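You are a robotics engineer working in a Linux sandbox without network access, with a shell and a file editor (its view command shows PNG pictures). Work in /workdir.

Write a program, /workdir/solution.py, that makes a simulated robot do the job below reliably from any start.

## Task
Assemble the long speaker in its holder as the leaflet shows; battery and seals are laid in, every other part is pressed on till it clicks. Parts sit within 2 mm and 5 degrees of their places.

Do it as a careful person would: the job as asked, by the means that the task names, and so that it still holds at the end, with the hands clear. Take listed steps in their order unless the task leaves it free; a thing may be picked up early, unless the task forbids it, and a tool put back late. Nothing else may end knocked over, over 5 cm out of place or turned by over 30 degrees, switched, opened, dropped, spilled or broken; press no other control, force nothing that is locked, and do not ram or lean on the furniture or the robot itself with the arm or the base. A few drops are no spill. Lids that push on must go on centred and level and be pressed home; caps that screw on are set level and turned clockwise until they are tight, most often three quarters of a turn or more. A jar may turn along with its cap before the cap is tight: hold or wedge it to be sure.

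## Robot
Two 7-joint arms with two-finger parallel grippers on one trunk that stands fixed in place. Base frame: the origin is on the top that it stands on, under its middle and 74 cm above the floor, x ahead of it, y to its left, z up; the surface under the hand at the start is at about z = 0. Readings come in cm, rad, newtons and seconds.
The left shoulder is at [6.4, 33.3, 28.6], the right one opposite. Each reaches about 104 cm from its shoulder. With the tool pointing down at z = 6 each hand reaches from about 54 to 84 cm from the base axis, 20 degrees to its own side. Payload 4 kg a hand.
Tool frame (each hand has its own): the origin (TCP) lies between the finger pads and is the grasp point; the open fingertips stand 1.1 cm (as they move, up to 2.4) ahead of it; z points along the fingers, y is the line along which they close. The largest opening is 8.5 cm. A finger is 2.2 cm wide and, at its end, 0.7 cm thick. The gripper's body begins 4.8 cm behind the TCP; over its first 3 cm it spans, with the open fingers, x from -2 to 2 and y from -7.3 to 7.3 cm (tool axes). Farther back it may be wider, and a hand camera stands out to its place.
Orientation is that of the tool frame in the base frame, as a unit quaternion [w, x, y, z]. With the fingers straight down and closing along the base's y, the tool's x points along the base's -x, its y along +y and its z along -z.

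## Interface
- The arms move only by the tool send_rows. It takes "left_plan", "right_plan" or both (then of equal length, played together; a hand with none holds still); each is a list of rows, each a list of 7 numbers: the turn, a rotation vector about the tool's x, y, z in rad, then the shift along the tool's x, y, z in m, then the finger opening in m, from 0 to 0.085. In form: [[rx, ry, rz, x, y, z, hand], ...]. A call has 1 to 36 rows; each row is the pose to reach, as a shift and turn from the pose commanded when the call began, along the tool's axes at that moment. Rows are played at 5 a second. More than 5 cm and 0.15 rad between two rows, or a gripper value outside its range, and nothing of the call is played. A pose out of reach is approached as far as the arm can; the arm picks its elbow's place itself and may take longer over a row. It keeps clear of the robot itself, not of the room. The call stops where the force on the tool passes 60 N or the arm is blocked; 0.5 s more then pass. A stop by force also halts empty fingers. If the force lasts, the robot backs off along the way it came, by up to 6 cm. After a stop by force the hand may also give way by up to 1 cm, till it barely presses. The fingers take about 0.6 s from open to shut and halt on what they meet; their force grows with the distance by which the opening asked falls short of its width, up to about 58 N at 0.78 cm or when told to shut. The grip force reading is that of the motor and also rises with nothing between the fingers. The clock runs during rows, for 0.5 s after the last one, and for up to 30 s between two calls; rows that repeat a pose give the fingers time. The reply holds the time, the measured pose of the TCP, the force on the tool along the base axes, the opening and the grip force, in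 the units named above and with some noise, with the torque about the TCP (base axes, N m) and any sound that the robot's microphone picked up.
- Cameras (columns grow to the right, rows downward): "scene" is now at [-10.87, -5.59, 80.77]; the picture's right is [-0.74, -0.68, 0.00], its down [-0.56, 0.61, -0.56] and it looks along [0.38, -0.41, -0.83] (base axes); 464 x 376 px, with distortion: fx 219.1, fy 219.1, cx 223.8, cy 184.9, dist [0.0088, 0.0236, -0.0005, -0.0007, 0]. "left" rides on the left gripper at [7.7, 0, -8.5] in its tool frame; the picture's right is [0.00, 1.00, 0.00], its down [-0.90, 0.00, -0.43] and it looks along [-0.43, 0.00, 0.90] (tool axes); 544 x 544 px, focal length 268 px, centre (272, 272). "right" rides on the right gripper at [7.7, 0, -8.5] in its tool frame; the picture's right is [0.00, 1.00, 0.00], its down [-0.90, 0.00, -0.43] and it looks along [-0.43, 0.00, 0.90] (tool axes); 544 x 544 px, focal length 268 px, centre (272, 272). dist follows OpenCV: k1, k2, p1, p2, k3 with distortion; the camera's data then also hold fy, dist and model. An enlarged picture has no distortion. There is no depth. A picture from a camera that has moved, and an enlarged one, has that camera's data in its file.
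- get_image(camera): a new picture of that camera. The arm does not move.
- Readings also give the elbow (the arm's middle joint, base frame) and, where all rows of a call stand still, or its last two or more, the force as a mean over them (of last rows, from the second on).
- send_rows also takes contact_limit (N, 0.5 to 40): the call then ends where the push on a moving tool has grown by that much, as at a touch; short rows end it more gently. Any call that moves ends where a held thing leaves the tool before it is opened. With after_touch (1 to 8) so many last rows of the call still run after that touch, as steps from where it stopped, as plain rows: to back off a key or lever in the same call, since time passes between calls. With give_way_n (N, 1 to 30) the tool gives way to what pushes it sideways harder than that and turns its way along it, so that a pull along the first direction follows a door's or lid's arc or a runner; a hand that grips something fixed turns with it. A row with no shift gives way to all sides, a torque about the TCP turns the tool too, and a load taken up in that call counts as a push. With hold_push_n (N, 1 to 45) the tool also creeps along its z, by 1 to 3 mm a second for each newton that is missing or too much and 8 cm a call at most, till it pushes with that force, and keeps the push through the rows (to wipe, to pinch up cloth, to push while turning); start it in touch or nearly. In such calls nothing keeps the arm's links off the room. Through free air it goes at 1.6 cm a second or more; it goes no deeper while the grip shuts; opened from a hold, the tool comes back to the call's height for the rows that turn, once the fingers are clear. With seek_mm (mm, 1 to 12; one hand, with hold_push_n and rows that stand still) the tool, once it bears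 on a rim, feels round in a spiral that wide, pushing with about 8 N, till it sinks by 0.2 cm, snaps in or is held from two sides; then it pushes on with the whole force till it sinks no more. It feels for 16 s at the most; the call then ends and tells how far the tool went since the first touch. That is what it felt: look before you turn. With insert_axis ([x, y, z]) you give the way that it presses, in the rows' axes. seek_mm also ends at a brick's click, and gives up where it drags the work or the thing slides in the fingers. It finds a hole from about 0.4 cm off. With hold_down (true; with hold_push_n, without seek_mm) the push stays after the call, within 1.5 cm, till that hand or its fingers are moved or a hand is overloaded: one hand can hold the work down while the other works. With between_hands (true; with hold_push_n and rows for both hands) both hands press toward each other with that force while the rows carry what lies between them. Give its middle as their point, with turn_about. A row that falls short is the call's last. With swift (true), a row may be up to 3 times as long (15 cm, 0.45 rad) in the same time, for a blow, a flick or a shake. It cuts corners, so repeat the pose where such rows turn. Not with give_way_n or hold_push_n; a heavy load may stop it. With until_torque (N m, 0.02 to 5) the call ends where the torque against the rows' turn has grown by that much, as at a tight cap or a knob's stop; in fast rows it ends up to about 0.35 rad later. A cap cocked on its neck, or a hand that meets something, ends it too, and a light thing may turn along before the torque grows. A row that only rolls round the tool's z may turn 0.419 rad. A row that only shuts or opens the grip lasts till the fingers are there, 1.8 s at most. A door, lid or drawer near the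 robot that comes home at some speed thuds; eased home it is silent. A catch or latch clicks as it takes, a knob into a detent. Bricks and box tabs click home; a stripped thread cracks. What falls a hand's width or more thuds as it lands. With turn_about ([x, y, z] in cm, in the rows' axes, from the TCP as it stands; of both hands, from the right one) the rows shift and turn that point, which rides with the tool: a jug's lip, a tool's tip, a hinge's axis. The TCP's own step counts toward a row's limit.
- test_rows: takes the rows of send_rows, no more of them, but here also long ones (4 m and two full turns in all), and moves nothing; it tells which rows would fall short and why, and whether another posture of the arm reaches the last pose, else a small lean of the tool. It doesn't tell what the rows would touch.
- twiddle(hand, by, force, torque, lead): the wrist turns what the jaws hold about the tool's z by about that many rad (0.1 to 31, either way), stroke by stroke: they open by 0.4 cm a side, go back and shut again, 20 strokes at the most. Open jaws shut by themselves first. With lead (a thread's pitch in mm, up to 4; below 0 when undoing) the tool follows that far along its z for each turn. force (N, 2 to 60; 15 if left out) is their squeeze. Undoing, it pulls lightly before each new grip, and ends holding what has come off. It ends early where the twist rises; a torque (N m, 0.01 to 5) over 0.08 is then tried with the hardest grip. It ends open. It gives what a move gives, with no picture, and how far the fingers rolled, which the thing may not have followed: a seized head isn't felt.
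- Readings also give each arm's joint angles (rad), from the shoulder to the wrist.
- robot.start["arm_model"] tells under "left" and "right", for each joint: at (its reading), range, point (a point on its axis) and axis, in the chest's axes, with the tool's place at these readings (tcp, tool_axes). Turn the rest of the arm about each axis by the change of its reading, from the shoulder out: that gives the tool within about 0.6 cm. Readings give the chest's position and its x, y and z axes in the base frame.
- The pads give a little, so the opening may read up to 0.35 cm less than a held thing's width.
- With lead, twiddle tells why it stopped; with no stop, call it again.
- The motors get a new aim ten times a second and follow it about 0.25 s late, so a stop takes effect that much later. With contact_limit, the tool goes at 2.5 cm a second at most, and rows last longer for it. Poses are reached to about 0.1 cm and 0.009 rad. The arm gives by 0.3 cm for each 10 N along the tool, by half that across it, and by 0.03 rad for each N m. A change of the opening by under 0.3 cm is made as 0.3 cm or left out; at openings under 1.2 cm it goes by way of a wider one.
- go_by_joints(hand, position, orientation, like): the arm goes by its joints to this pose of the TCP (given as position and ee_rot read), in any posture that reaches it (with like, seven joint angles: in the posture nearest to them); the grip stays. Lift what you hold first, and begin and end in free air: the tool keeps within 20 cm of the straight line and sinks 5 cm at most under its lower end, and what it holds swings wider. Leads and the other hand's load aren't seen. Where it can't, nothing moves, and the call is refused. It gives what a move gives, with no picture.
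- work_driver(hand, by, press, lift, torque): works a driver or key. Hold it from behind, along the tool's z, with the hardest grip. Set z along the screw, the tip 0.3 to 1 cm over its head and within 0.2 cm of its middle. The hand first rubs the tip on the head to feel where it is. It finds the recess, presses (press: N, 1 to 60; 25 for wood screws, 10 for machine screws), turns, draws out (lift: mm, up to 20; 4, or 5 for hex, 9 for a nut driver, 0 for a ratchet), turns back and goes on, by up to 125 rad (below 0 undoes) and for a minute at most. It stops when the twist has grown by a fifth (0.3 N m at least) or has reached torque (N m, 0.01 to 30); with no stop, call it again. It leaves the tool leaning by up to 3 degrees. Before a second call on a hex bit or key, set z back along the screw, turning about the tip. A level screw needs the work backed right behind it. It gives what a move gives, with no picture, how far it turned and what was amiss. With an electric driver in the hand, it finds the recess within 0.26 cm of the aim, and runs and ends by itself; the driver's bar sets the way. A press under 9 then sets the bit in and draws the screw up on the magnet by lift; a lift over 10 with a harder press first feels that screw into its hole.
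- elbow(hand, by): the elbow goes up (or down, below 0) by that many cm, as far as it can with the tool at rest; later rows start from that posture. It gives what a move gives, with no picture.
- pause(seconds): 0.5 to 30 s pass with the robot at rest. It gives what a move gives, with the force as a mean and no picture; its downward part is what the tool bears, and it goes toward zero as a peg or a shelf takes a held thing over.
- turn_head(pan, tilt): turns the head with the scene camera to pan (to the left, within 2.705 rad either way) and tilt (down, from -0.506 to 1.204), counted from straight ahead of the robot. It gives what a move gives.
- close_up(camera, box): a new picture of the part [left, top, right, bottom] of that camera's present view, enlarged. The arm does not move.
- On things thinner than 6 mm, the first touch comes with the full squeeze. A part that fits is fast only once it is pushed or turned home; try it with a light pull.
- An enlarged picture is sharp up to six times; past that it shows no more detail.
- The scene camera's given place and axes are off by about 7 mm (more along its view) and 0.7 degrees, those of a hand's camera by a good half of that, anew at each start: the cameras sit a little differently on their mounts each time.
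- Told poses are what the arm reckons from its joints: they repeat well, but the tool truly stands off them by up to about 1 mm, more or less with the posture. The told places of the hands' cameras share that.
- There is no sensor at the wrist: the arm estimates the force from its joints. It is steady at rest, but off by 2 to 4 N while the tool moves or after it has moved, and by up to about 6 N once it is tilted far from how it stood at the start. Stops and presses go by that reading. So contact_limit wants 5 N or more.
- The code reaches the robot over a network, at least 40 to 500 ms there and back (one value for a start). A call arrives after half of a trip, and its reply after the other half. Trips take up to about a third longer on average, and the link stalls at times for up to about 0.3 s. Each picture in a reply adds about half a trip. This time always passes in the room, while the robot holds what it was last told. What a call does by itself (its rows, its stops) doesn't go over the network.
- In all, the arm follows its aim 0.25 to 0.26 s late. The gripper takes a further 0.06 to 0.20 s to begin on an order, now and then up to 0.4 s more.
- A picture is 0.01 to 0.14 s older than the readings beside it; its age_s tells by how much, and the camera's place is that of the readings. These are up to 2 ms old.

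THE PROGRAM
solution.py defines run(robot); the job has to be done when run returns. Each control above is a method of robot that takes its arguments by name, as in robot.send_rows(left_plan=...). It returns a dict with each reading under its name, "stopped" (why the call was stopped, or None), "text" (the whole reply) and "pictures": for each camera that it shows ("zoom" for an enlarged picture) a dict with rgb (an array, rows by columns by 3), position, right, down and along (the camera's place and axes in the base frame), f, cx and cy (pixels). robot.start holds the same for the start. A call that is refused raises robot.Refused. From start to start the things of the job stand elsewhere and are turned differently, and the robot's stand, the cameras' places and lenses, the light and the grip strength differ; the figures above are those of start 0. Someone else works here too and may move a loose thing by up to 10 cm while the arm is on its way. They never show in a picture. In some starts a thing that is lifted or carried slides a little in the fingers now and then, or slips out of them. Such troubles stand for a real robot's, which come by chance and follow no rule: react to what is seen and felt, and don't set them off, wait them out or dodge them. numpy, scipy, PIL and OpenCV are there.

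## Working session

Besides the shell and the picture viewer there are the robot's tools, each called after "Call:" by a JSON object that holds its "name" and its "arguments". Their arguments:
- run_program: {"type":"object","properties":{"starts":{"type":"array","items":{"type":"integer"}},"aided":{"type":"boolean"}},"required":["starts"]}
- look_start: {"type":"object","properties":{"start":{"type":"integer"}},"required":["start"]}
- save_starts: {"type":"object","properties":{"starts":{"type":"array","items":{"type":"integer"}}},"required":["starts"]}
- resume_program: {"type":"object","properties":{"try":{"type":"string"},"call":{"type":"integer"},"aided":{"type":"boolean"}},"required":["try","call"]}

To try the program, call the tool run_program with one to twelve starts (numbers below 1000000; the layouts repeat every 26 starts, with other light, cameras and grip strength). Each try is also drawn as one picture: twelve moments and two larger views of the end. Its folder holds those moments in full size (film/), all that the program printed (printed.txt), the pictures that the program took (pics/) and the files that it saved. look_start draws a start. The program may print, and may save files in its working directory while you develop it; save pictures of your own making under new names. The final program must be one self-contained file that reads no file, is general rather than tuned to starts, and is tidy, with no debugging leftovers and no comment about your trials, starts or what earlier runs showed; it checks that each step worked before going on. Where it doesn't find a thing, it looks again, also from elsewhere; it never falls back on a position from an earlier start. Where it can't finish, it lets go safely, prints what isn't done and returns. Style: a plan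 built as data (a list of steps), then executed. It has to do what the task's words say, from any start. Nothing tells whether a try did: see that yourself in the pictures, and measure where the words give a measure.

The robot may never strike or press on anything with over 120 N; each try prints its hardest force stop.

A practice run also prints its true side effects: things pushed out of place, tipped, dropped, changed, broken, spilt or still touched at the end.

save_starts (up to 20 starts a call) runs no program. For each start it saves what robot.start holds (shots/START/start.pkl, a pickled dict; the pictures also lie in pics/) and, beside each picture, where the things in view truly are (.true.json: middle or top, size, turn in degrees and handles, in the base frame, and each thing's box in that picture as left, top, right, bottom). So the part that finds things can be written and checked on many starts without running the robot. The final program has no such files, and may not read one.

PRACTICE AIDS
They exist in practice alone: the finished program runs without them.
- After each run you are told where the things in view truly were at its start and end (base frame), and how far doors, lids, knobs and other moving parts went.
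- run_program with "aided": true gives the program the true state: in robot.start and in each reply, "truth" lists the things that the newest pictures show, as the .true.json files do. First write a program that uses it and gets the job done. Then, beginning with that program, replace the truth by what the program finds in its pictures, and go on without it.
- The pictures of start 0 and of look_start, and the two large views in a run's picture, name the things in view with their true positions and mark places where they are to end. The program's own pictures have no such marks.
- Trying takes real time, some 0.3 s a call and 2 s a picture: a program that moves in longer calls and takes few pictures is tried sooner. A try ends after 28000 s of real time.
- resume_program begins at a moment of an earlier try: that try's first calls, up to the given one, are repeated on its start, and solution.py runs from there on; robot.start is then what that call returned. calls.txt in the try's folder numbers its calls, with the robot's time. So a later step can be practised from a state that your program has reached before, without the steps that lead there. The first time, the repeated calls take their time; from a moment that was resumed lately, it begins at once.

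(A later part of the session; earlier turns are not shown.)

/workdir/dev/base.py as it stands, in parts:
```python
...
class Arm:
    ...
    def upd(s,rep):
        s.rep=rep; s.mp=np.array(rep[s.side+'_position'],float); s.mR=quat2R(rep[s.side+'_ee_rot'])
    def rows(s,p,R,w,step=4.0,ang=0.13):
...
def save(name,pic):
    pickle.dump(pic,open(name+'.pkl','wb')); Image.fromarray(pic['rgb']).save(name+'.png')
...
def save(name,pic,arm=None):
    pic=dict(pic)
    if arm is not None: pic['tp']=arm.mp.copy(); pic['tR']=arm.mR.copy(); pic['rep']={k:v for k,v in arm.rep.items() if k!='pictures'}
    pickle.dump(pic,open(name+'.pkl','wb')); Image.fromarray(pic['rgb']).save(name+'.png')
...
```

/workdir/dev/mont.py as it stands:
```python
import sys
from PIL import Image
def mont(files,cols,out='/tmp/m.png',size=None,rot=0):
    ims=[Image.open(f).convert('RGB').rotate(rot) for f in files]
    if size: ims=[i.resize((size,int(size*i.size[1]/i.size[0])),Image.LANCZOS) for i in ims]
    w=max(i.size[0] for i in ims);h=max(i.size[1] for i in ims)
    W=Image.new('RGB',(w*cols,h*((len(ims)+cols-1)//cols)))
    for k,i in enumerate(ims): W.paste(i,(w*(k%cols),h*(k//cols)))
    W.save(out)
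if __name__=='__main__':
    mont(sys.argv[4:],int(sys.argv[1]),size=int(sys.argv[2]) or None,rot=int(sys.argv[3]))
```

Call:
{"name": "run_program", "arguments": {"starts": [16]}}

```text
start 16: the program ran to its end; ended at 283 s after 160 calls; force stops 0; side effects: none; picture: runs/007_start16/film.png
truly, at the start (base frame, cm): battery pack middle [4.3, 21.7, 0.8], turned -176.0 degrees; orange seal middle [23.1, -17.0, 0.2], turned 167.0 degrees; orange seal middle [18.6, -31.1, 0.2], turned 177.0 degrees; white battery clip middle [18.9, 26.0, 0.7], turned -34.0 degrees; circuit board middle [7.9, 9.9, 2.2], turned -152.0 degrees; red wireless module middle [10.5, 21.9, 0.5], turned -153.0 degrees; black baffle middle [28.0, 23.6, 0.9], turned -80.0 degrees; bar driver middle [-4.6, -10.5, 1.3], turned 37.0 degrees; bar driver middle [4.1, -14.9, 1.3], turned 136.0 degrees; silver bass disc middle [12.9, -10.5, 0.8], turned -4.0 degrees; ribbed volume knob middle [37.1, -22.3, 0.8], turned 103.0 degrees; orange power button middle [31.9, 8.0, 0.6], turned 32.0 degrees; long grille middle [31.4, -3.9, 0.8], turned -118.0 degrees; leaflet middle [51.9, 14.4, 13.3], turned -90.0 degrees; header card middle [26.5, 41.2, 7.4], turned -180.0 degrees; long grey shell middle [19.0, 10.0, 2.8], turned -90.0 degrees
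truly, at the end (base frame, cm): battery pack middle [4.3, 21.7, 0.8], turned -176.0 degrees; orange seal middle [23.1, -17.0, 0.2], turned 167.0 degrees; orange seal middle [18.6, -31.1, 0.2], turned 177.0 degrees; white battery clip middle [18.9, 26.0, 0.7], turned -34.0 degrees; circuit board middle [7.9, 9.9, 2.2], turned -152.0 degrees; red wireless module middle [10.5, 21.9, 0.5], turned -153.0 degrees; black baffle middle [28.0, 23.6, 0.9], turned -80.0 degrees; bar driver middle [-4.6, -10.5, 1.3], turned 37.0 degrees; bar driver middle [4.1, -14.9, 1.3], turned 136.0 degrees; silver bass disc middle [12.9, -10.5, 0.8], turned -4.0 degrees; long grille middle [31.4, -3.9, 0.8], turned -118.0 degrees; header card middle [26.5, 41.2, 7.4], turned -180.0 degrees; short divider middle [33.6, 50.8, 2.1], turned -180.0 degrees; small red speaker middle [34.5, 60.0, 3.4], turned -86.0 degrees; leaflet middle [52.9, 67.0, 13.3], turned -90.0 degrees; long divider middle [26.5, 44.4, 2.1], turned -180.0 degrees
7, 0.466, 0.019, 1.765, -0.012, 0.909, -0.71] 171.4 None 1.1
jump [31.4  3.4 16. ] [-0.03  0.08  0.03] [-0.003 -0.003  0.   ] [ 0.96  0.48 -0.    1.74 -0.    0.92  0.61] [0.942, 0.48, -0.03, 1.738, 0.023, 0.925, 0.59] 179.6 None 2.8
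jump [28.   0.2 16. ] [-0.    0.02  0.02] [ 0.002 -0.001 -0.003] [ 0.99  0.39 -0.    1.89 -0.    0.86  1.28] [0.946, 0.391, -0.049, 1.892, 0.026, 0.859, 1.258] 185.9 None 1.7
jump [36.  -6.5 16. ] [-0.04  0.02 -0.04] [0.002 0.001 0.004] [ 0.72  0.39 -0.    1.89 -0.    0.86 -1.25] [0.721, 0.393, 0.005, 1.888, -0.005, 0.859, -1.234] 197.5 None 4.8
jump [ 20.2 -10.5  16. ] [ 0.   -0.01  0.06] [0.004 0.002 0.002] [ 1.01  0.13 -0.    2.28 -0.    0.73 -1.01] [0.965, 0.131, -0.037, 2.276, 0.002, 0.733, -1.0] 203.1 None 1.1
jump [ 17.5 -13.2  16. ] [-0.02 -0.05 -0.02] [ 0.004 -0.001  0.002] [ 1.05  0.05 -0.    2.37 -0.    0.72 -1.57] [1.025, 0.051, -0.014, 2.374, -0.002, 0.716, -1.559] 209.1 None 1.3
jump [ 29.4 -22.3  16. ] [-0.02  0.    0.02] [0.    0.    0.002] [ 0.43  0.11 -0.    2.3  -0.    0.73 -0.43] [0.476, 0.112, 0.056, 2.3, -0.01, 0.73, -0.41] 216.6 None 2.4
jump [ 37.1 -15.   16. ] [ 0.03  0.02 -0.01] [0. 0. 0.] [ 0.52  0.32 -0.    2.01 -0.    0.81  1.05] [0.499, 0.318, -0.028, 2.011, 0.01, 0.813, 1.038] 224.7 None 2.8
jump [ 33.7 -18.2  16. ] [ 0.02 -0.    0.05] [ 0.003 -0.004  0.004] [ 0.49  0.23 -0.    2.14 -0.    0.77  1.78] [0.44, 0.227, -0.052, 2.147, 0.016, 0.763, 1.77] 231.1 None 1.7
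jump [ 41.7 -25.   16. ] [0.01 0.03 0.03] [ 0.001  0.002 -0.002] [ 0.22  0.33 -0.    1.99 -0.    0.82 -0.75] [0.229, 0.33, 0.014, 1.99, -0.007, 0.824, -0.737] 242.5 None 4.7
jump [ 30.4 -17.   16. ] [0.01 0.05 0.02] [-0.006  0.002  0.   ] [ 0.58  0.19 -0.    2.21 -0.    0.75 -0.58] [0.588, 0.188, 0.01, 2.201, 0.002, 0.757, -0.579] 247.9 None 1.0
jump [23.1 -9.7 16. ] [ 0.   -0.01  0.01] [-0.003  0.    -0.001] [ 0.94  0.18 -0.    2.21 -0.    0.75  0.63] [0.899, 0.182, -0.042, 2.211, 0.014, 0.75, 0.62] 255.5 None 2.4
jump [ 19.7 -12.9  16. ] [0.02 0.04 0.04] [ 0.     0.    -0.003] [ 0.97  0.08 -0.    2.34 -0.    0.72  1.3 ] [0.864, 0.086, -0.112, 2.332, 0.014, 0.724, 1.281] 261.8 None 1.4
jump [ 27.7 -19.6  16. ] [-0.05  0.    0.01] [-0.002  0.001 -0.   ] [ 0.55  0.11 -0.    2.31 -0.    0.73 -1.08] [0.627, 0.106, 0.087, 2.307, -0.014, 0.731, -1.056] 272.9 None 4.0
jump [-12.3 -10.5  16. ] [-0.04  0.03  0.07] [-0.002  0.004 -0.004] [ 2.25  0.18 -0.    2.21 -0.    0.75 -2.25] [2.215, 0.182, -0.035, 2.208, 0.005, 0.75, -2.257] 281.6 None 2.7
```

```bash
cd /workdir/runs/007_start16; ls *.png | tr '\n' ' '; python3 ../../dev/mont.py 4 460 0 battery0.png battery1.png module[012].png clip[012].png board*.png | head; cp /tmp/m.png /tmp/m1.png;  python3 ../../dev/mont.py 4 460 0 baffle[012].png button1.png grille[01].png disc[01].png knob1.png seal[01].png driver0.png
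```

```text
baffle0.png baffle1.png baffle2.png baffle3.png baffle4.png battery0.png battery1.png battery2.png board0.png board1.png board2.png button0.png button1.png button2.png button3.png button4.png clip0.png clip1.png disc0.png disc1.png driver0.png film.png grille0.png grille1.png grille2.png grille3.png grille4.png knob0.png knob1.png knob2.png knob3.png module0.png module1.png seal0.png seal1.png seal2.png seal3.png 
```

View /tmp/m1.png

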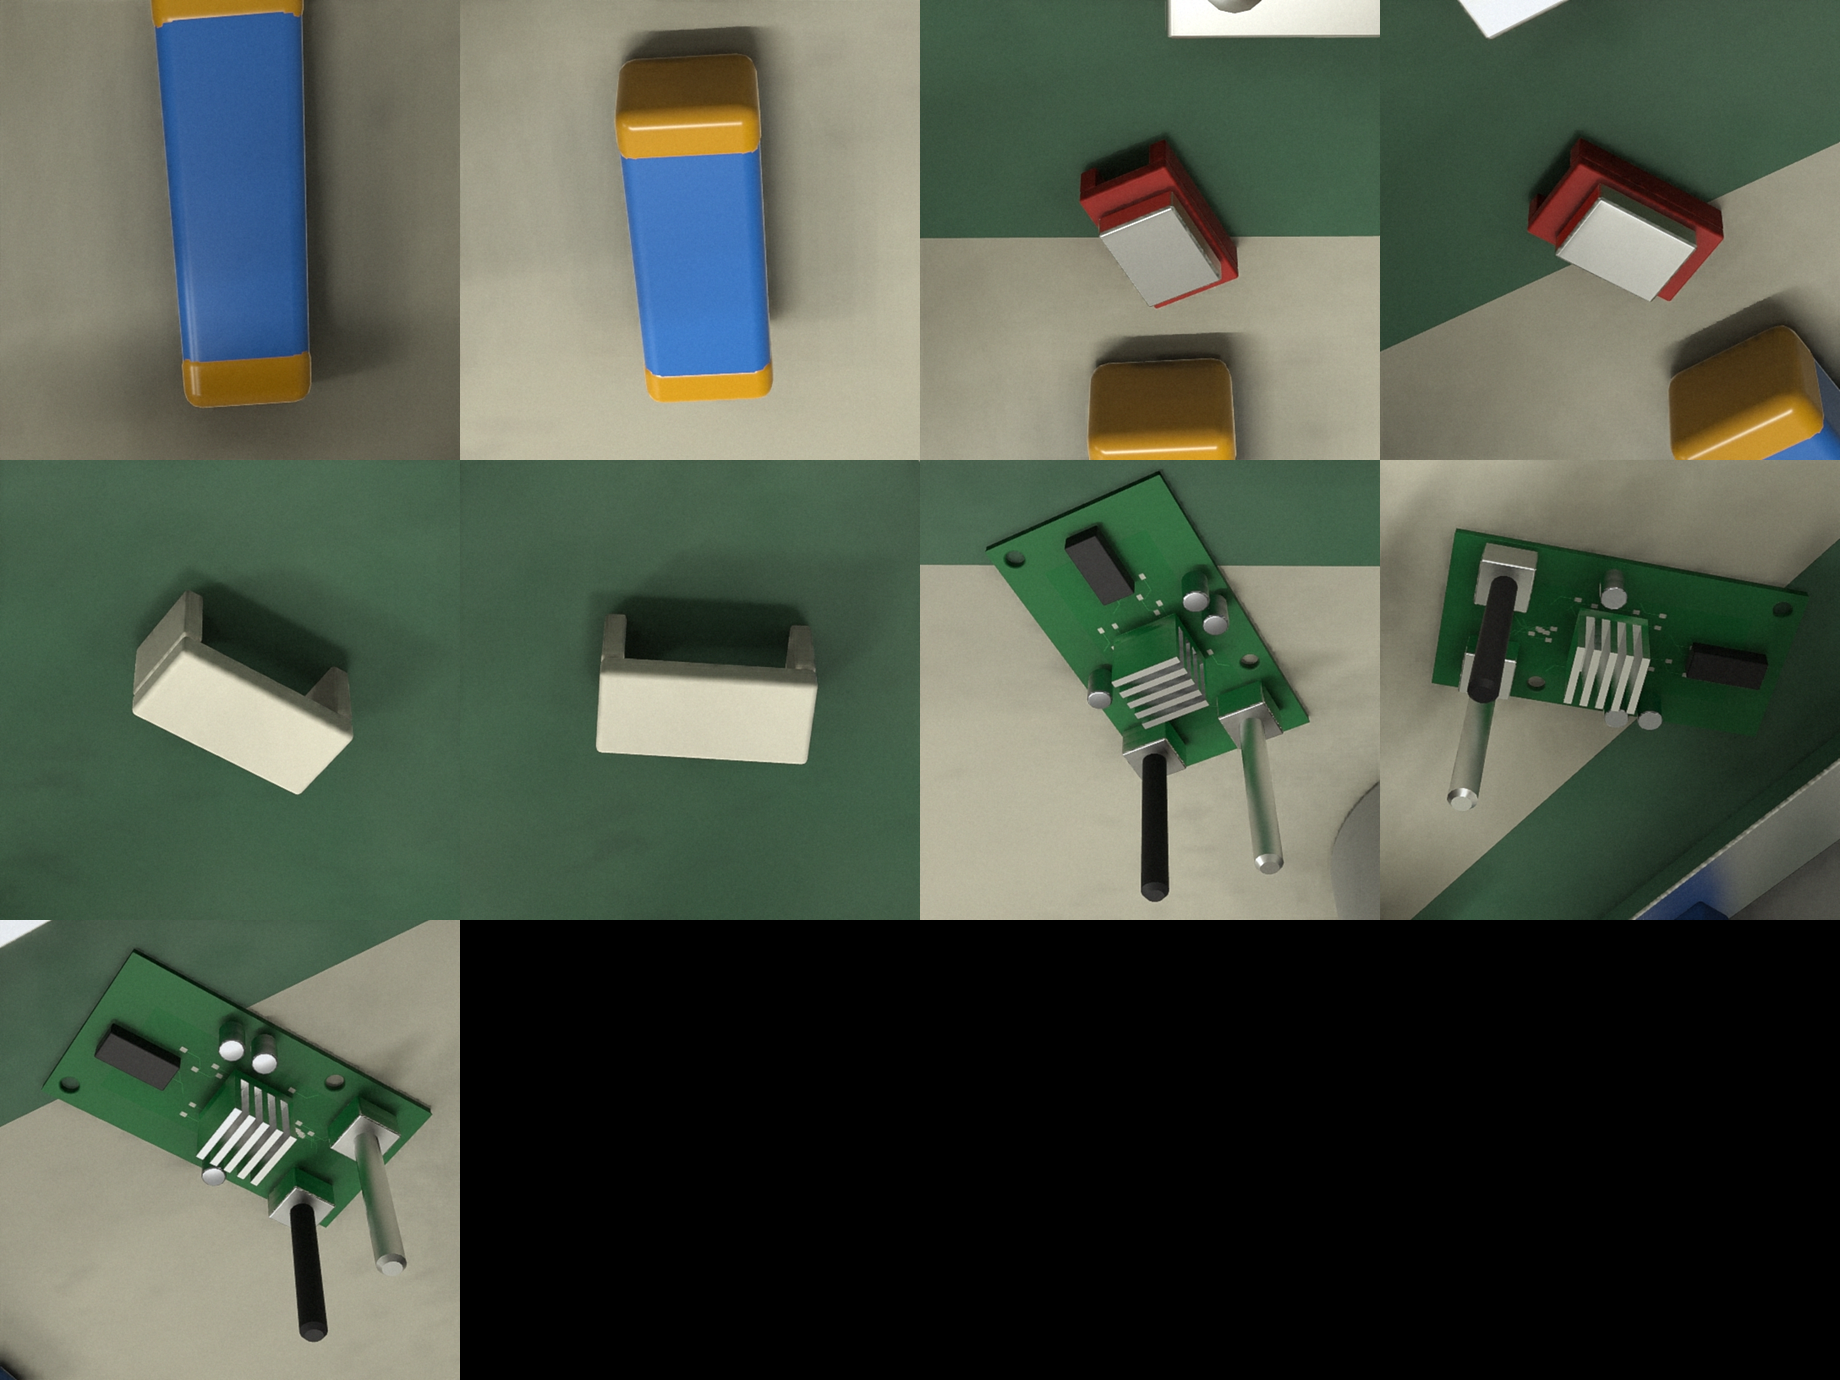

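View /tmp/m.png

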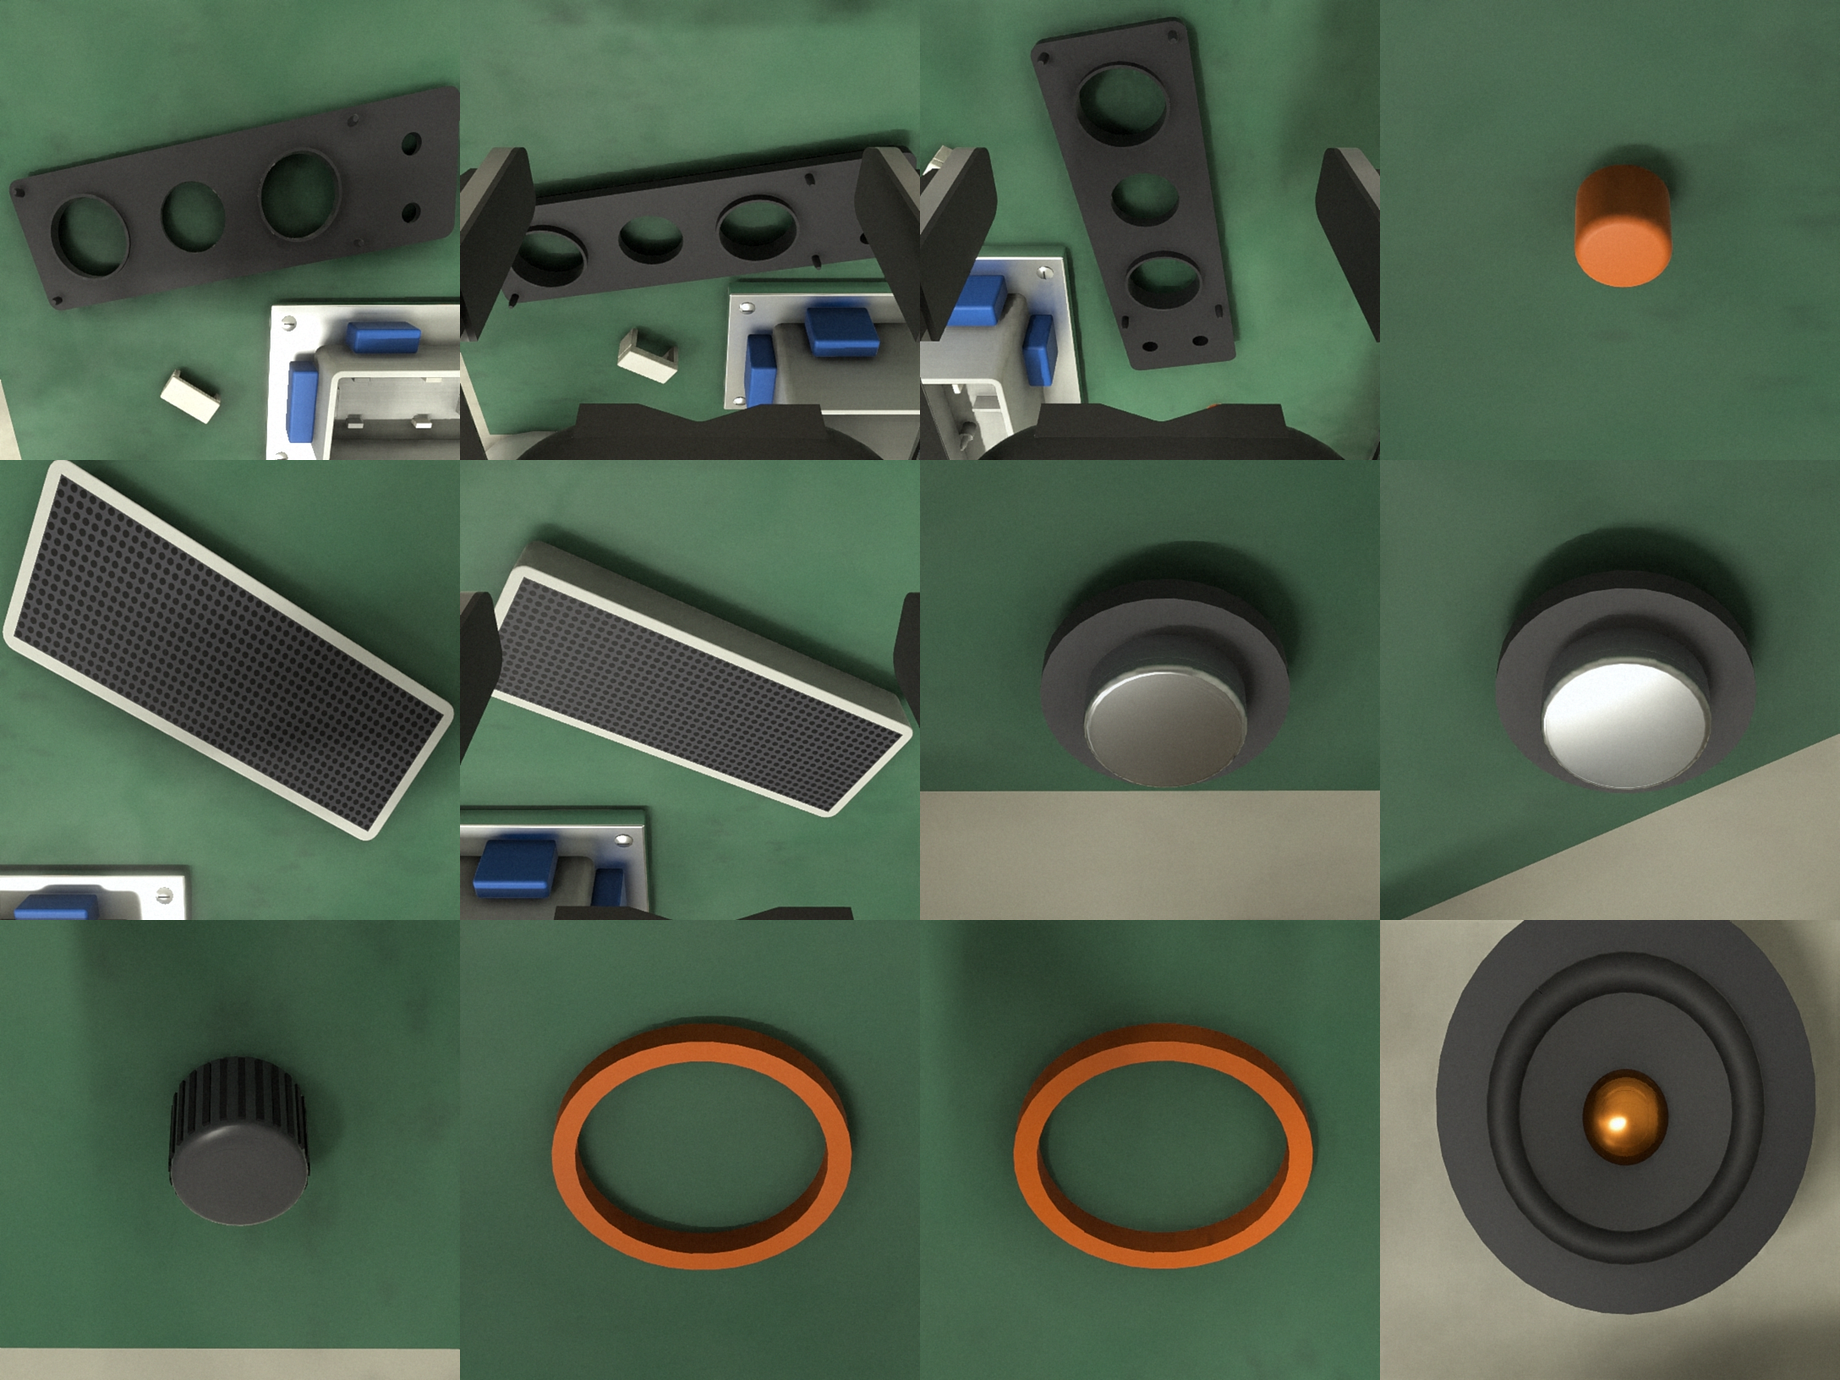

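```bash
mkdir -p /workdir/src; cd /workdir; cat > src/a_geom.py <<'EOF'
"""Assembles the long speaker in its holder, step by step as the leaflet shows.

Lengths are in cm and angles in rad unless a name says otherwise. A pose is a 4 x 4 matrix.
"""
from dataclasses import dataclass, field

import cv2
import numpy as np
from scipy.spatial.transform import Rotation


# ---------------------------------------------------------------- poses

def turn(axis, angle):
    return Rotation.from_euler(axis, angle).as_matrix()


def pose(position=(0, 0, 0), axes=None):
    result = np.eye(4)
    result[:3, 3] = position
    if axes is not None:
        result[:3, :3] = axes
    return result


def flat_pose(x, y, z, yaw):
    return pose((x, y, z), turn("z", yaw))


def nudge(step):
    """The pose for a step (x, y, z, rotation vector)."""
    return pose(step[:3], Rotation.from_rotvec(step[3:]).as_matrix())


def step_of(frame):
    return np.r_[frame[:3, 3], Rotation.from_matrix(frame[:3, :3]).as_rotvec()]


def inverse(frame):
    return pose(-frame[:3, :3].T @ frame[:3, 3], frame[:3, :3].T)


def carry(frame, points):
    return np.asarray(points, float) @ frame[:3, :3].T + frame[:3, 3]


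def shifted(frame, by):
    return pose(frame[:3, 3] + by, frame[:3, :3])


def yaw_of(frame):
    return np.arctan2(frame[1, 0], frame[0, 0])


def unit(vectors):
    return vectors / np.maximum(np.linalg.norm(vectors, axis=-1, keepdims=True), 1e-9)


# ---------------------------------------------------------------- shapes

UP = np.array([0.0, 0.0, 1.0])


@dataclass
class Block:
    """An upright prism over a rectangle with round corners; holes are blocks taken out of it."""
    x: float
    y: float
    length: float
    width: float
    foot: float
    top: float
    corner: float = 0.0
    bevel: float = 0.0
    holes: tuple = ()
    edges: str = "top foot side"

    def outside(self, points):
        """How far points lie outside the outline, seen from above."""
        a = np.abs(points[..., 0] - self.x) - self.length / 2 + self.corner
        b = np.abs(points[..., 1] - self.y) - self.width / 2 + self.corner
        return np.hypot(np.maximum(a, 0), np.maximum(b, 0)) + np.minimum(np.maximum(a, b), 0) - self.corner

    def distance(self, points):
        side = self.outside(points)
        for hole in self.holes:
            side = np.maximum(side, -hole.outside(points))
        level = np.maximum(self.foot - points[..., 2], points[..., 2] - self.top)
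        return np.hypot(np.maximum(side, 0), np.maximum(level, 0)) + np.minimum(np.maximum(side, level), 0)

    def hides(self, eye, points, grow=-0.02):
        """Which of the points the block hides from the eye."""
        low = np.array([self.x - self.length / 2, self.y - self.width / 2, self.foot]) - grow
        high = np.array([self.x + self.length / 2, self.y + self.width / 2, self.top]) + grow
        rays = eye - points + 1e-9
        a, b = (low - points) / rays, (high - points) / rays
        enter = np.maximum(np.minimum(a, b).max(1), 0.004)
        leave = np.minimum(np.maximum(a, b).min(1), 1.0)
        hidden = enter < leave
        along = enter[hidden, None] + (leave - enter)[hidden, None] * np.linspace(0.01, 0.99, 7)
        inner = points[hidden, None] + along[..., None] * rays[hidden, None]
        solid = self.outside(inner) < grow
        for hole in self.holes:
            solid &= hole.outside(inner) > -grow
        hidden[hidden] = solid.any(1)
        return hidden

    def outline(self, spacing):
        """Points round the outline, with their outward normals."""
        half = np.array([self.length, self.width]) / 2 - self.corner
        corners = half * np.array([[1, 1], [-1, 1], [-1, -1], [1, -1]])
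        points, angles = [], []
        for k in range(4):
            start, end = corners[k - 1], corners[k]
            for t in spread(np.linalg.norm(end - start), spacing):
                points.append(start + (end - start) * t)
                angles.append(k * np.pi / 2)
            for t in spread(self.corner * np.pi / 2, spacing):
                points.append(end)
                angles.append((k + t) * np.pi / 2)
        normals = np.c_[np.cos(angles), np.sin(angles), np.zeros(len(angles))]
        return np.c_[np.reshape(points, (-1, 2)) + (self.x, self.y), normals[:, 2]] + self.corner * normals, normals

    def edge_samples(self, spacing, sign=1):
        """Rows of (core point, one face's normal, the other's, radius) along the block's edges."""
        points, normals = self.outline(spacing)
        normals = normals * sign
        rows = []
        for name, level, face in (("top", self.top, UP), ("foot", self.foot, -UP)):
            if name in self.edges:
                core = points + level * UP - self.bevel * (normals + face)
                rows.append(np.c_[core, normals, np.tile(np.r_[face, self.bevel], (len(core), 1))])
        if "side" in self.edges and sign > 0:
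            radius, height = max(self.corner, self.bevel), self.top - self.foot - 2 * self.bevel
            for a, b in ((1, 1), (-1, 1), (-1, -1), (1, -1)):
                x, y = self.x + a * (self.length / 2 - radius), self.y + b * (self.width / 2 - radius)
                for t in spread(height, spacing):
                    rows.append([[x, y, self.foot + self.bevel + t * height, a, 0, 0, 0, b, 0, radius]])
        rows += [hole.edge_samples(spacing, -1) for hole in self.holes]
        return np.vstack(rows) if rows else np.zeros((0, 10))


def spread(length, spacing):
    count = int(length / spacing + 0.4321)
    return (np.arange(count) + 0.5) / max(count, 1)


def rod(x, y, diameter, foot, top, bevel=0.0, holes=(), edges="top foot side"):
    return Block(x, y, diameter, diameter, foot, top, diameter / 2, bevel, holes, edges)


class Shape:
    """A body made of blocks."""

    def __init__(self, spacing, *blocks):
        self.blocks = blocks
        self.samples = np.vstack([block.edge_samples(spacing) for block in blocks])

    def distance(self, points):
        return np.min([block.distance(points) for block in self.blocks], axis=0)

    def hides(self, eye, points, grow=-0.02):
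        return np.any([block.hides(eye, points, grow) for block in self.blocks], axis=0)

    def edges_seen(self, eye):
        """Points and directions of the edges that an eye (in the shape's frame) sees."""
        core, first, second = self.samples[:, :3], self.samples[:, 3:6], self.samples[:, 6:9]
        radius = self.samples[:, 9]
        sight, along, middle = unit(eye - core), np.cross(first, second), unit(first + second)
        faces = ((first * sight).sum(1) > 0).astype(int) + ((second * sight).sum(1) > 0)
        grazing = unit(np.cross(along, sight))
        grazing *= np.sign((grazing * middle).sum(1, keepdims=True))
        points = core + radius[:, None] * np.where(faces[:, None] == 1, grazing, middle)
        keep = (faces == 1) | (faces == 2) & (radius < 0.13)
        keep[keep] = ~self.hides(eye, points[keep] + 0.02 * sight[keep], -0.02 - self.blocks[0].bevel / 3)
        return points[keep], along[keep]
EOF
cat > dev/lab.py <<'EOF'
import sys,pickle,glob,json,os
sys.path.insert(0,'/workdir/dev')
exec(open('/workdir/src/a_geom.py').read())
from PIL import Image
from mont import mont
np.set_printoptions(precision=3,suppress=True,linewidth=200)
def load(f): return pickle.load(open(f,'rb'))
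def campose(p):
    A=np.c_[p['right'],p['down'],p['along']]; u,s,vt=np.linalg.svd(A)
    return pose(p['position'],u@vt)
def prj(p,C,P):
    q=carry(inverse(C),P); return np.stack([p['cx']-.5+p['f']*q[...,0]/q[...,2],p['cy']-.5+p['f']*q[...,1]/q[...,2]],-1)
def logim(p,s=0.8):
    return np.log(cv2.GaussianBlur(p['rgb'].astype(np.float32),(0,0),s)+20)
def profiles(im,uv,n,R):
    t=np.c_[-n[:,1],n[:,0]]; k=np.arange(-R-1,R+1.01,.5)
    acc=0
    for a in (-2,-1,0,1,2):
        q=(uv[:,None]+k[None,:,None]*n[:,None]+a*t[:,None]).astype(np.float32)
        acc=acc+cv2.remap(im,q[...,0],q[...,1],cv2.INTER_LINEAR,borderMode=cv2.BORDER_REPLICATE)
    acc/=5
    g=np.linalg.norm(acc[:,4:]-acc[:,:-4],axis=2)/2
    return k[2:-2],g
def find_edges(im,uv,n,R,sig):
    k,g=profiles(im,uv,n,R)
    pk=np.zeros_like(g,bool); pk[:,1:-1]=(g[:,1:-1]>=g[:,:-2])&(g[:,1:-1]>g[:,2:])
    sc=pk*(g/(g+0.06))*np.exp(-k**2/(2*sig**2))*(g>0.012)
    j=sc.argmax(1).clip(1,len(k)-2); i=np.arange(len(g))
    a,b,c=g[i,j-1],g[i,j],g[i,j+1]
    off=k[j]+.5*np.clip(.5*(a-c)/np.minimum(a-2*b+c,-1e-9),-1,1)
    return off,sc[i,j]
def bundle(views,build,par,free,sigs=(.2,.12,.08,.05,.03,.02,.02),verbose=True,prior=None):
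    """build(par,k)->(camera pose, [(shape,pose)]) ; par dict"""
    ims=[logim(v) for v in views]
    par=dict(par); par0=dict(par)
    for sig in sigs:
        Js=[];rs=[];ws=[]
        b0=build(par); pert={}
        for f in free:
            p2=dict(par); p2[f]+=1e-5; pert[f]=build(p2)
        for k,(v,im) in enumerate(zip(views,ims)):
            C,objs=b0(k)
            for oi,(sh,T) in enumerate(objs):
                eye=carry(inverse(T),C[:3,3])
                P,D,idx=seen(sh,eye)
                W=carry(T,P); ok=np.ones(len(P),bool)
                for oj,(s2,T2) in enumerate(objs):
                    if oj!=oi: ok&=~s2.hides(carry(inverse(T2),C[:3,3]),carry(inverse(T2),W))
                z=carry(inverse(C),W)[:,2]
                uv=prj(v,C,W); t=unit(prj(v,C,W+1e-3*D@T[:3,:3].T)-uv); n=np.c_[-t[:,1],t[:,0]]
                ok&=(z>1)&(uv>5).all(1)&(uv<538).all(1)
                if 'mask' in v: ok&=v['mask'][uv[:,1].clip(0,543).astype(int),uv[:,0].clip(0,543).astype(int)]
                if ok.sum()<3: continue
                uv,n,idx,z=uv[ok],n[ok],idx[ok],z[ok]
                sc=v['f']/np.median(z); spx=max(sig*sc,1.0)
                off,w=find_edges(im,uv,n,int(3*spx)+2,spx)
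                J=np.zeros((len(uv),len(free)))
                for fi,f in enumerate(free):
                    C2,o2=pert[f](k); s2,T2=o2[oi]
                    if len(s2.samples)!=len(sh.samples): continue
                    P2=pts(s2,carry(inverse(T2),C2[:3,3]))[0][idx]
                    J[:,fi]=np.clip(((prj(v,C2,carry(T2,P2))-uv)*n).sum(1)/1e-5/sc,-100,100)
                Js.append(J);rs.append(off/sc);ws.append(w)
        J=np.vstack(Js);r=np.concatenate(rs);w=np.concatenate(ws)
        pw=np.array([(0.01/(prior or {}).get(f,1.0))**2 for f in free]); e=np.array([par0[f]-par[f] for f in free])
        d=np.zeros(len(free))
        for _ in range(4):
            w2=w/(1+((r-J@d)/sig)**2)
            d=np.linalg.solve((J.T*w2)@J+np.diag(pw),(J.T*w2)@r+pw*e)
        for f,x in zip(free,d): par[f]+=x
        rms=np.sqrt((w*r*r).sum()/w.sum())
    if verbose: print('rms',round(rms,4),'meanw',round(w.mean(),3),len(r),{f:round(float(par[f]),3) for f in free if not f.startswith('_')})
    return par
def pts(self,eye):
    core, first, second = self.samples[:, :3], self.samples[:, 3:6], self.samples[:, 6:9]
    radius = self.samples[:, 9]
    sight, along, middle = unit(eye - core), np.cross(first, second), unit(first + second)
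    faces = ((first * sight).sum(1) > 0).astype(int) + ((second * sight).sum(1) > 0)
    grazing = unit(np.cross(along, sight))
    grazing *= np.sign((grazing * middle).sum(1, keepdims=True))
    points = core + radius[:, None] * np.where(faces[:, None] == 1, grazing, middle)
    return points,along,(faces == 1) | (faces == 2) & (radius < 0.13),sight
def seen(self,eye):
    points,along,keep,sight=pts(self,eye)
    keep[keep] = ~self.hides(eye, points[keep] + 0.02 * sight[keep], -0.02 - self.blocks[0].bevel / 3)
    return points[keep],along[keep],np.nonzero(keep)[0]
def overlay(v,C,objs,name,scale=1,gamma=.7):
    im=(255*(v['rgb']/255.)**gamma).astype(np.uint8); im=cv2.resize(im,None,fx=scale,fy=scale,interpolation=cv2.INTER_CUBIC)
    for oi,(sh,T) in enumerate(objs):
        P,D,_=seen(sh,carry(inverse(T),C[:3,3])); W=carry(T,P); ok=np.ones(len(P),bool)
        for oj,(s2,T2) in enumerate(objs):
            if oj!=oi: ok&=~s2.hides(carry(inverse(T2),C[:3,3]),carry(inverse(T2),W))
        for u in (prj(v,C,W[ok])+.5)*scale-.5:
            if np.abs(u).max()<5000: cv2.circle(im,(int(u[0]*16),int(u[1]*16)),14,(255,0,255),-1,cv2.LINE_AA,4)
    Image.fromarray(im).save(name); return name
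def ortho(v,C,T,z,xr,yr,res=60,name=None,gamma=.7):
    xs=np.arange(xr[0],xr[1],1/res); ys=np.arange(yr[1],yr[0],-1/res)
    X,Y=np.meshgrid(xs,ys); uv=prj(v,C,carry(T,np.stack([X,Y,0*X+z],-1))).astype(np.float32)
    im=cv2.remap((255*(v['rgb']/255.)**gamma).astype(np.uint8),uv[...,0],uv[...,1],cv2.INTER_CUBIC)
    for x in range(int(np.ceil(xr[0])),int(xr[1])+1):
        for y in range(int(np.ceil(yr[0])),int(yr[1])+1):
            cv2.drawMarker(im,(round((x-xr[0])*res),round((yr[1]-y)*res)),(255,0,255) if x or y else (0,255,255),cv2.MARKER_CROSS,5)
        cv2.putText(im,str(x),(round((x-xr[0])*res)-5,12),0,.4,(255,255,0))
    if name: Image.fromarray(im).save(name)
    return im
def P6(par,pre): return nudge(np.array([par.get(pre+k,0.) for k in ('x','y','z','a','b','c')]))
def K6(pre): return [pre+k for k in ('x','y','z','a','b','c')]
EOF
cat > dev/cal1.py <<'EOF'
from lab import *
views=[load(f) for f in sorted(glob.glob('/workdir/runs/006_start16/S*.pkl'))]
print(len(views),views[0]['position'],views[0]['right'])
par=dict(L=19,W=5.6,wall=.24,r=.5,ri=.26,**{k:0. for k in K6('c')+K6('s')})
def build(p):
    sh=Shape(.3,Block(0,0,p['L'],p['W'],.8,4.8,p['r'],0,(Block(0,0,p['L']-2*p['wall'],p['W']-2*p['wall'],1,4.8,p['ri'],edges='top'),),edges='top'))
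    T=flat_pose(19,10,0,-np.pi/2)@P6(p,'s')
    return lambda k:(campose(views[k])@P6(p,'c'),[(sh,T)])
par=bundle(views,build,par,K6('c')+['sx','sy','sz','sc'],sigs=(.5,.4,.3,.2,.1,.05))
par=bundle(views,build,par,K6('c')+K6('s')+['L','W','wall','r','ri'],sigs=(.1,.05,.03,.03))
b=build(par)
mont([overlay(views[k],*b(k),f'/tmp/o{k}.png') for k in (0,3,6,7,10,11)],3)
pickle.dump(par,open('/tmp/cal16.pkl','wb'))
EOF
cd dev; time python3 cal1.py
```

```text
14 [18.96  9.98 22.42] [-0.337  0.941 -0.002]
rms 0.0416 meanw 0.435 3936 {'cx': -0.097, 'cy': 2.408, 'cz': -4.16, 'ca': 0.004, 'cb': -0.004, 'cc': 0.003, 'sx': 0.021, 'sy': -0.032, 'sz': 5.025, 'sc': -0.002}
rms 0.0155 meanw 0.691 3886 {'cx': -0.116, 'cy': 0.545, 'cz': -0.146, 'ca': 0.001, 'cb': -0.003, 'cc': -0.0, 'sx': 0.043, 'sy': -0.054, 'sz': 0.728, 'sa': 0.0, 'sb': 0.002, 'sc': 0.001, 'L': 18.993, 'W': 5.599, 'wall': 0.298, 'r': 0.53, 'ri': 0.227}
real	0m5.130s
user	0m5.010s
sys	0m0.249s
```

View /tmp/m.png

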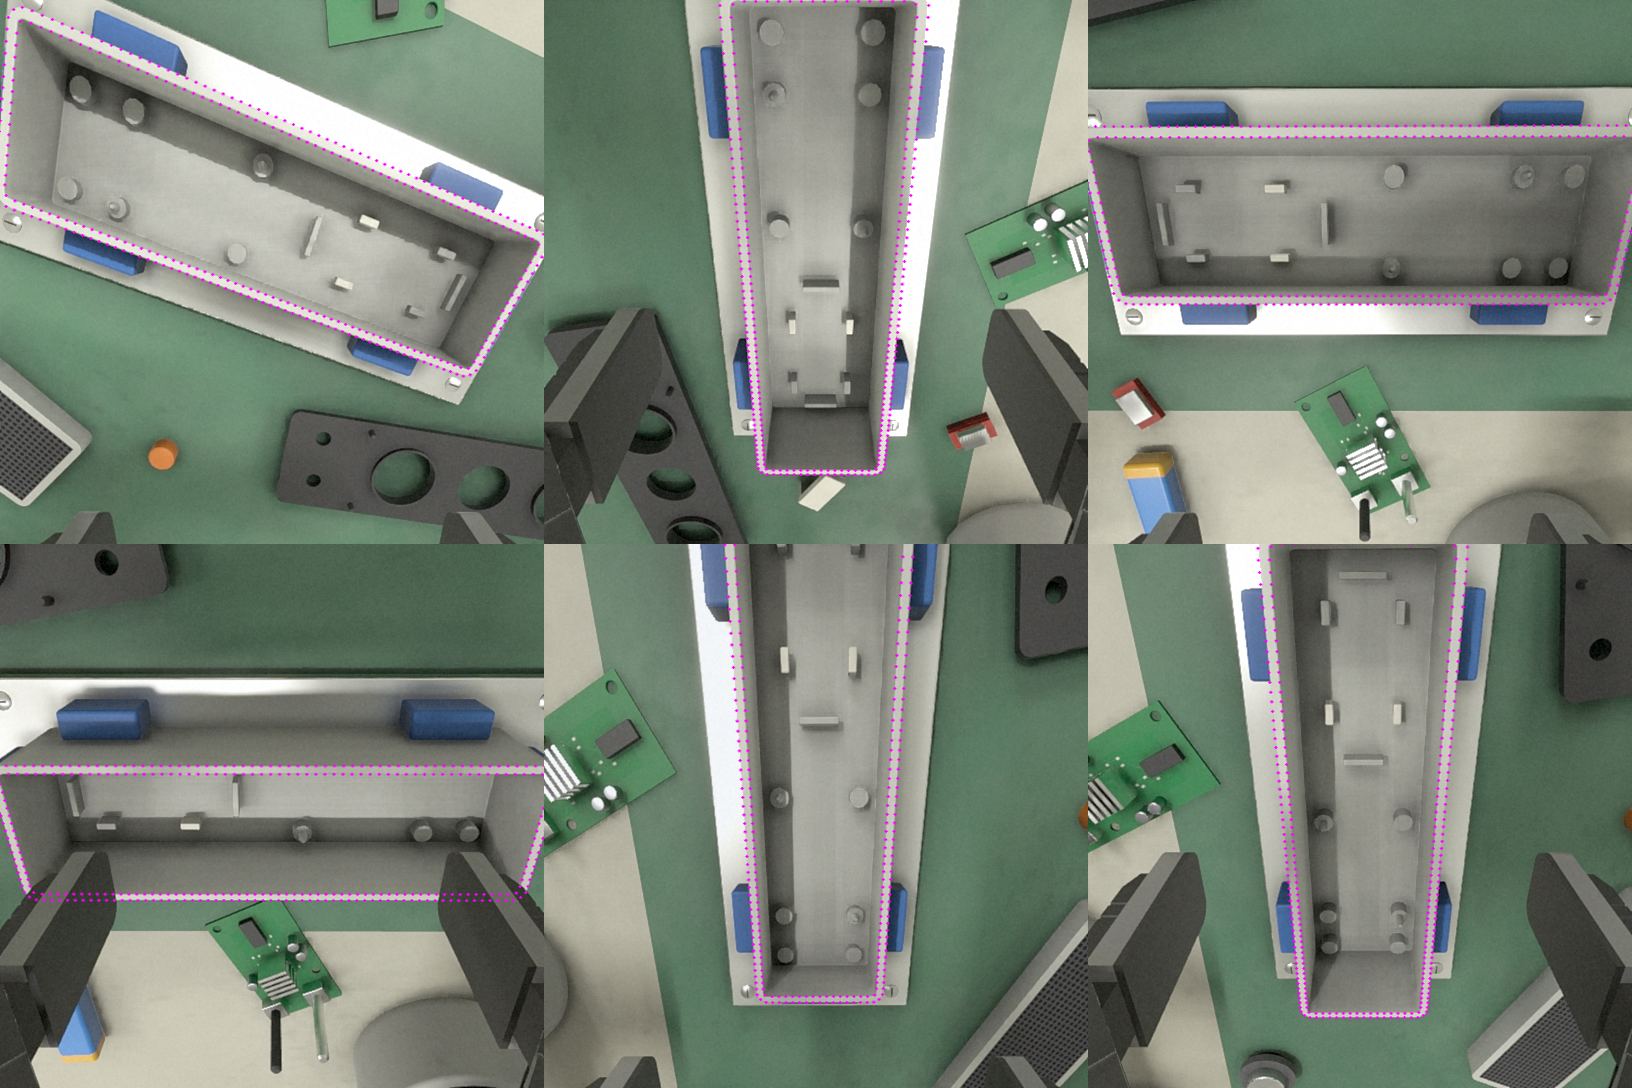

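```bash
cd /workdir/dev; cat > cal2.py <<'EOF'
from lab import *
views=[load(f) for f in sorted(glob.glob('/workdir/runs/006_start16/S*.pkl'))]
par=dict(L=19,W=5.6,wall=.3,r=.5,ri=.2,**{k:0. for k in K6('c')+K6('s')})
def build(p):
    sh=Shape(.3,Block(0,0,p['L'],p['W'],.8,4.8,p['r'],0,(Block(0,0,p['L']-2*p['wall'],p['W']-2*p['wall'],1,4.8,p['ri'],edges='top'),),edges='top'))
    T=flat_pose(19,10,0,-np.pi/2)@P6(p,'s')
    return lambda k:(campose(views[k])@P6(p,'c'),[(sh,T)])
par=bundle(views,build,par,K6('c')+['sx','sy','sc'],sigs=(.5,.4,.3,.2,.1,.05,.03,.03))
pickle.dump(par,open('/workdir/dev/cal16.pkl','wb'))
b=build(par)
C,o=b(6)
ims=[ortho(views[6],C,o[0][1],1.6,(-12,12),(-5,5),70)]
Image.fromarray(np.vstack(ims)).save('/tmp/m1.png')
R='/workdir/runs/007_start16/'
out=[]
for n,(x,y,yaw),z,xr,yr in [('baffle0',(28,23.6,-80),1.0,(-10,10),(-3.2,3.2)),('board2',(7.9,9.9,-152),.16,(-5,5),(-3.2,3.2)),('board1',(7.9,9.9,-152),.16,(-5,5),(-3.2,3.2))]:
    v=load(R+n+'.pkl'); out.append(ortho(v,campose(v)@P6(par,'c'),flat_pose(x,y,0,np.radians(yaw)),z,xr,yr,70))
Image.fromarray(np.vstack([out[0],np.hstack(out[1:])[:,:out[0].shape[1]]])).save('/tmp/m.png')
EOF
python3 cal2.py
```

```text
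rms 0.0298 meanw 0.389 3981 {'cx': -0.058, 'cy': 0.416, 'cz': 0.364, 'ca': 0.013, 'cb': -0.006, 'cc': 0.002, 'sx': -0.029, 'sy': -0.049, 'sc': -0.001}
```

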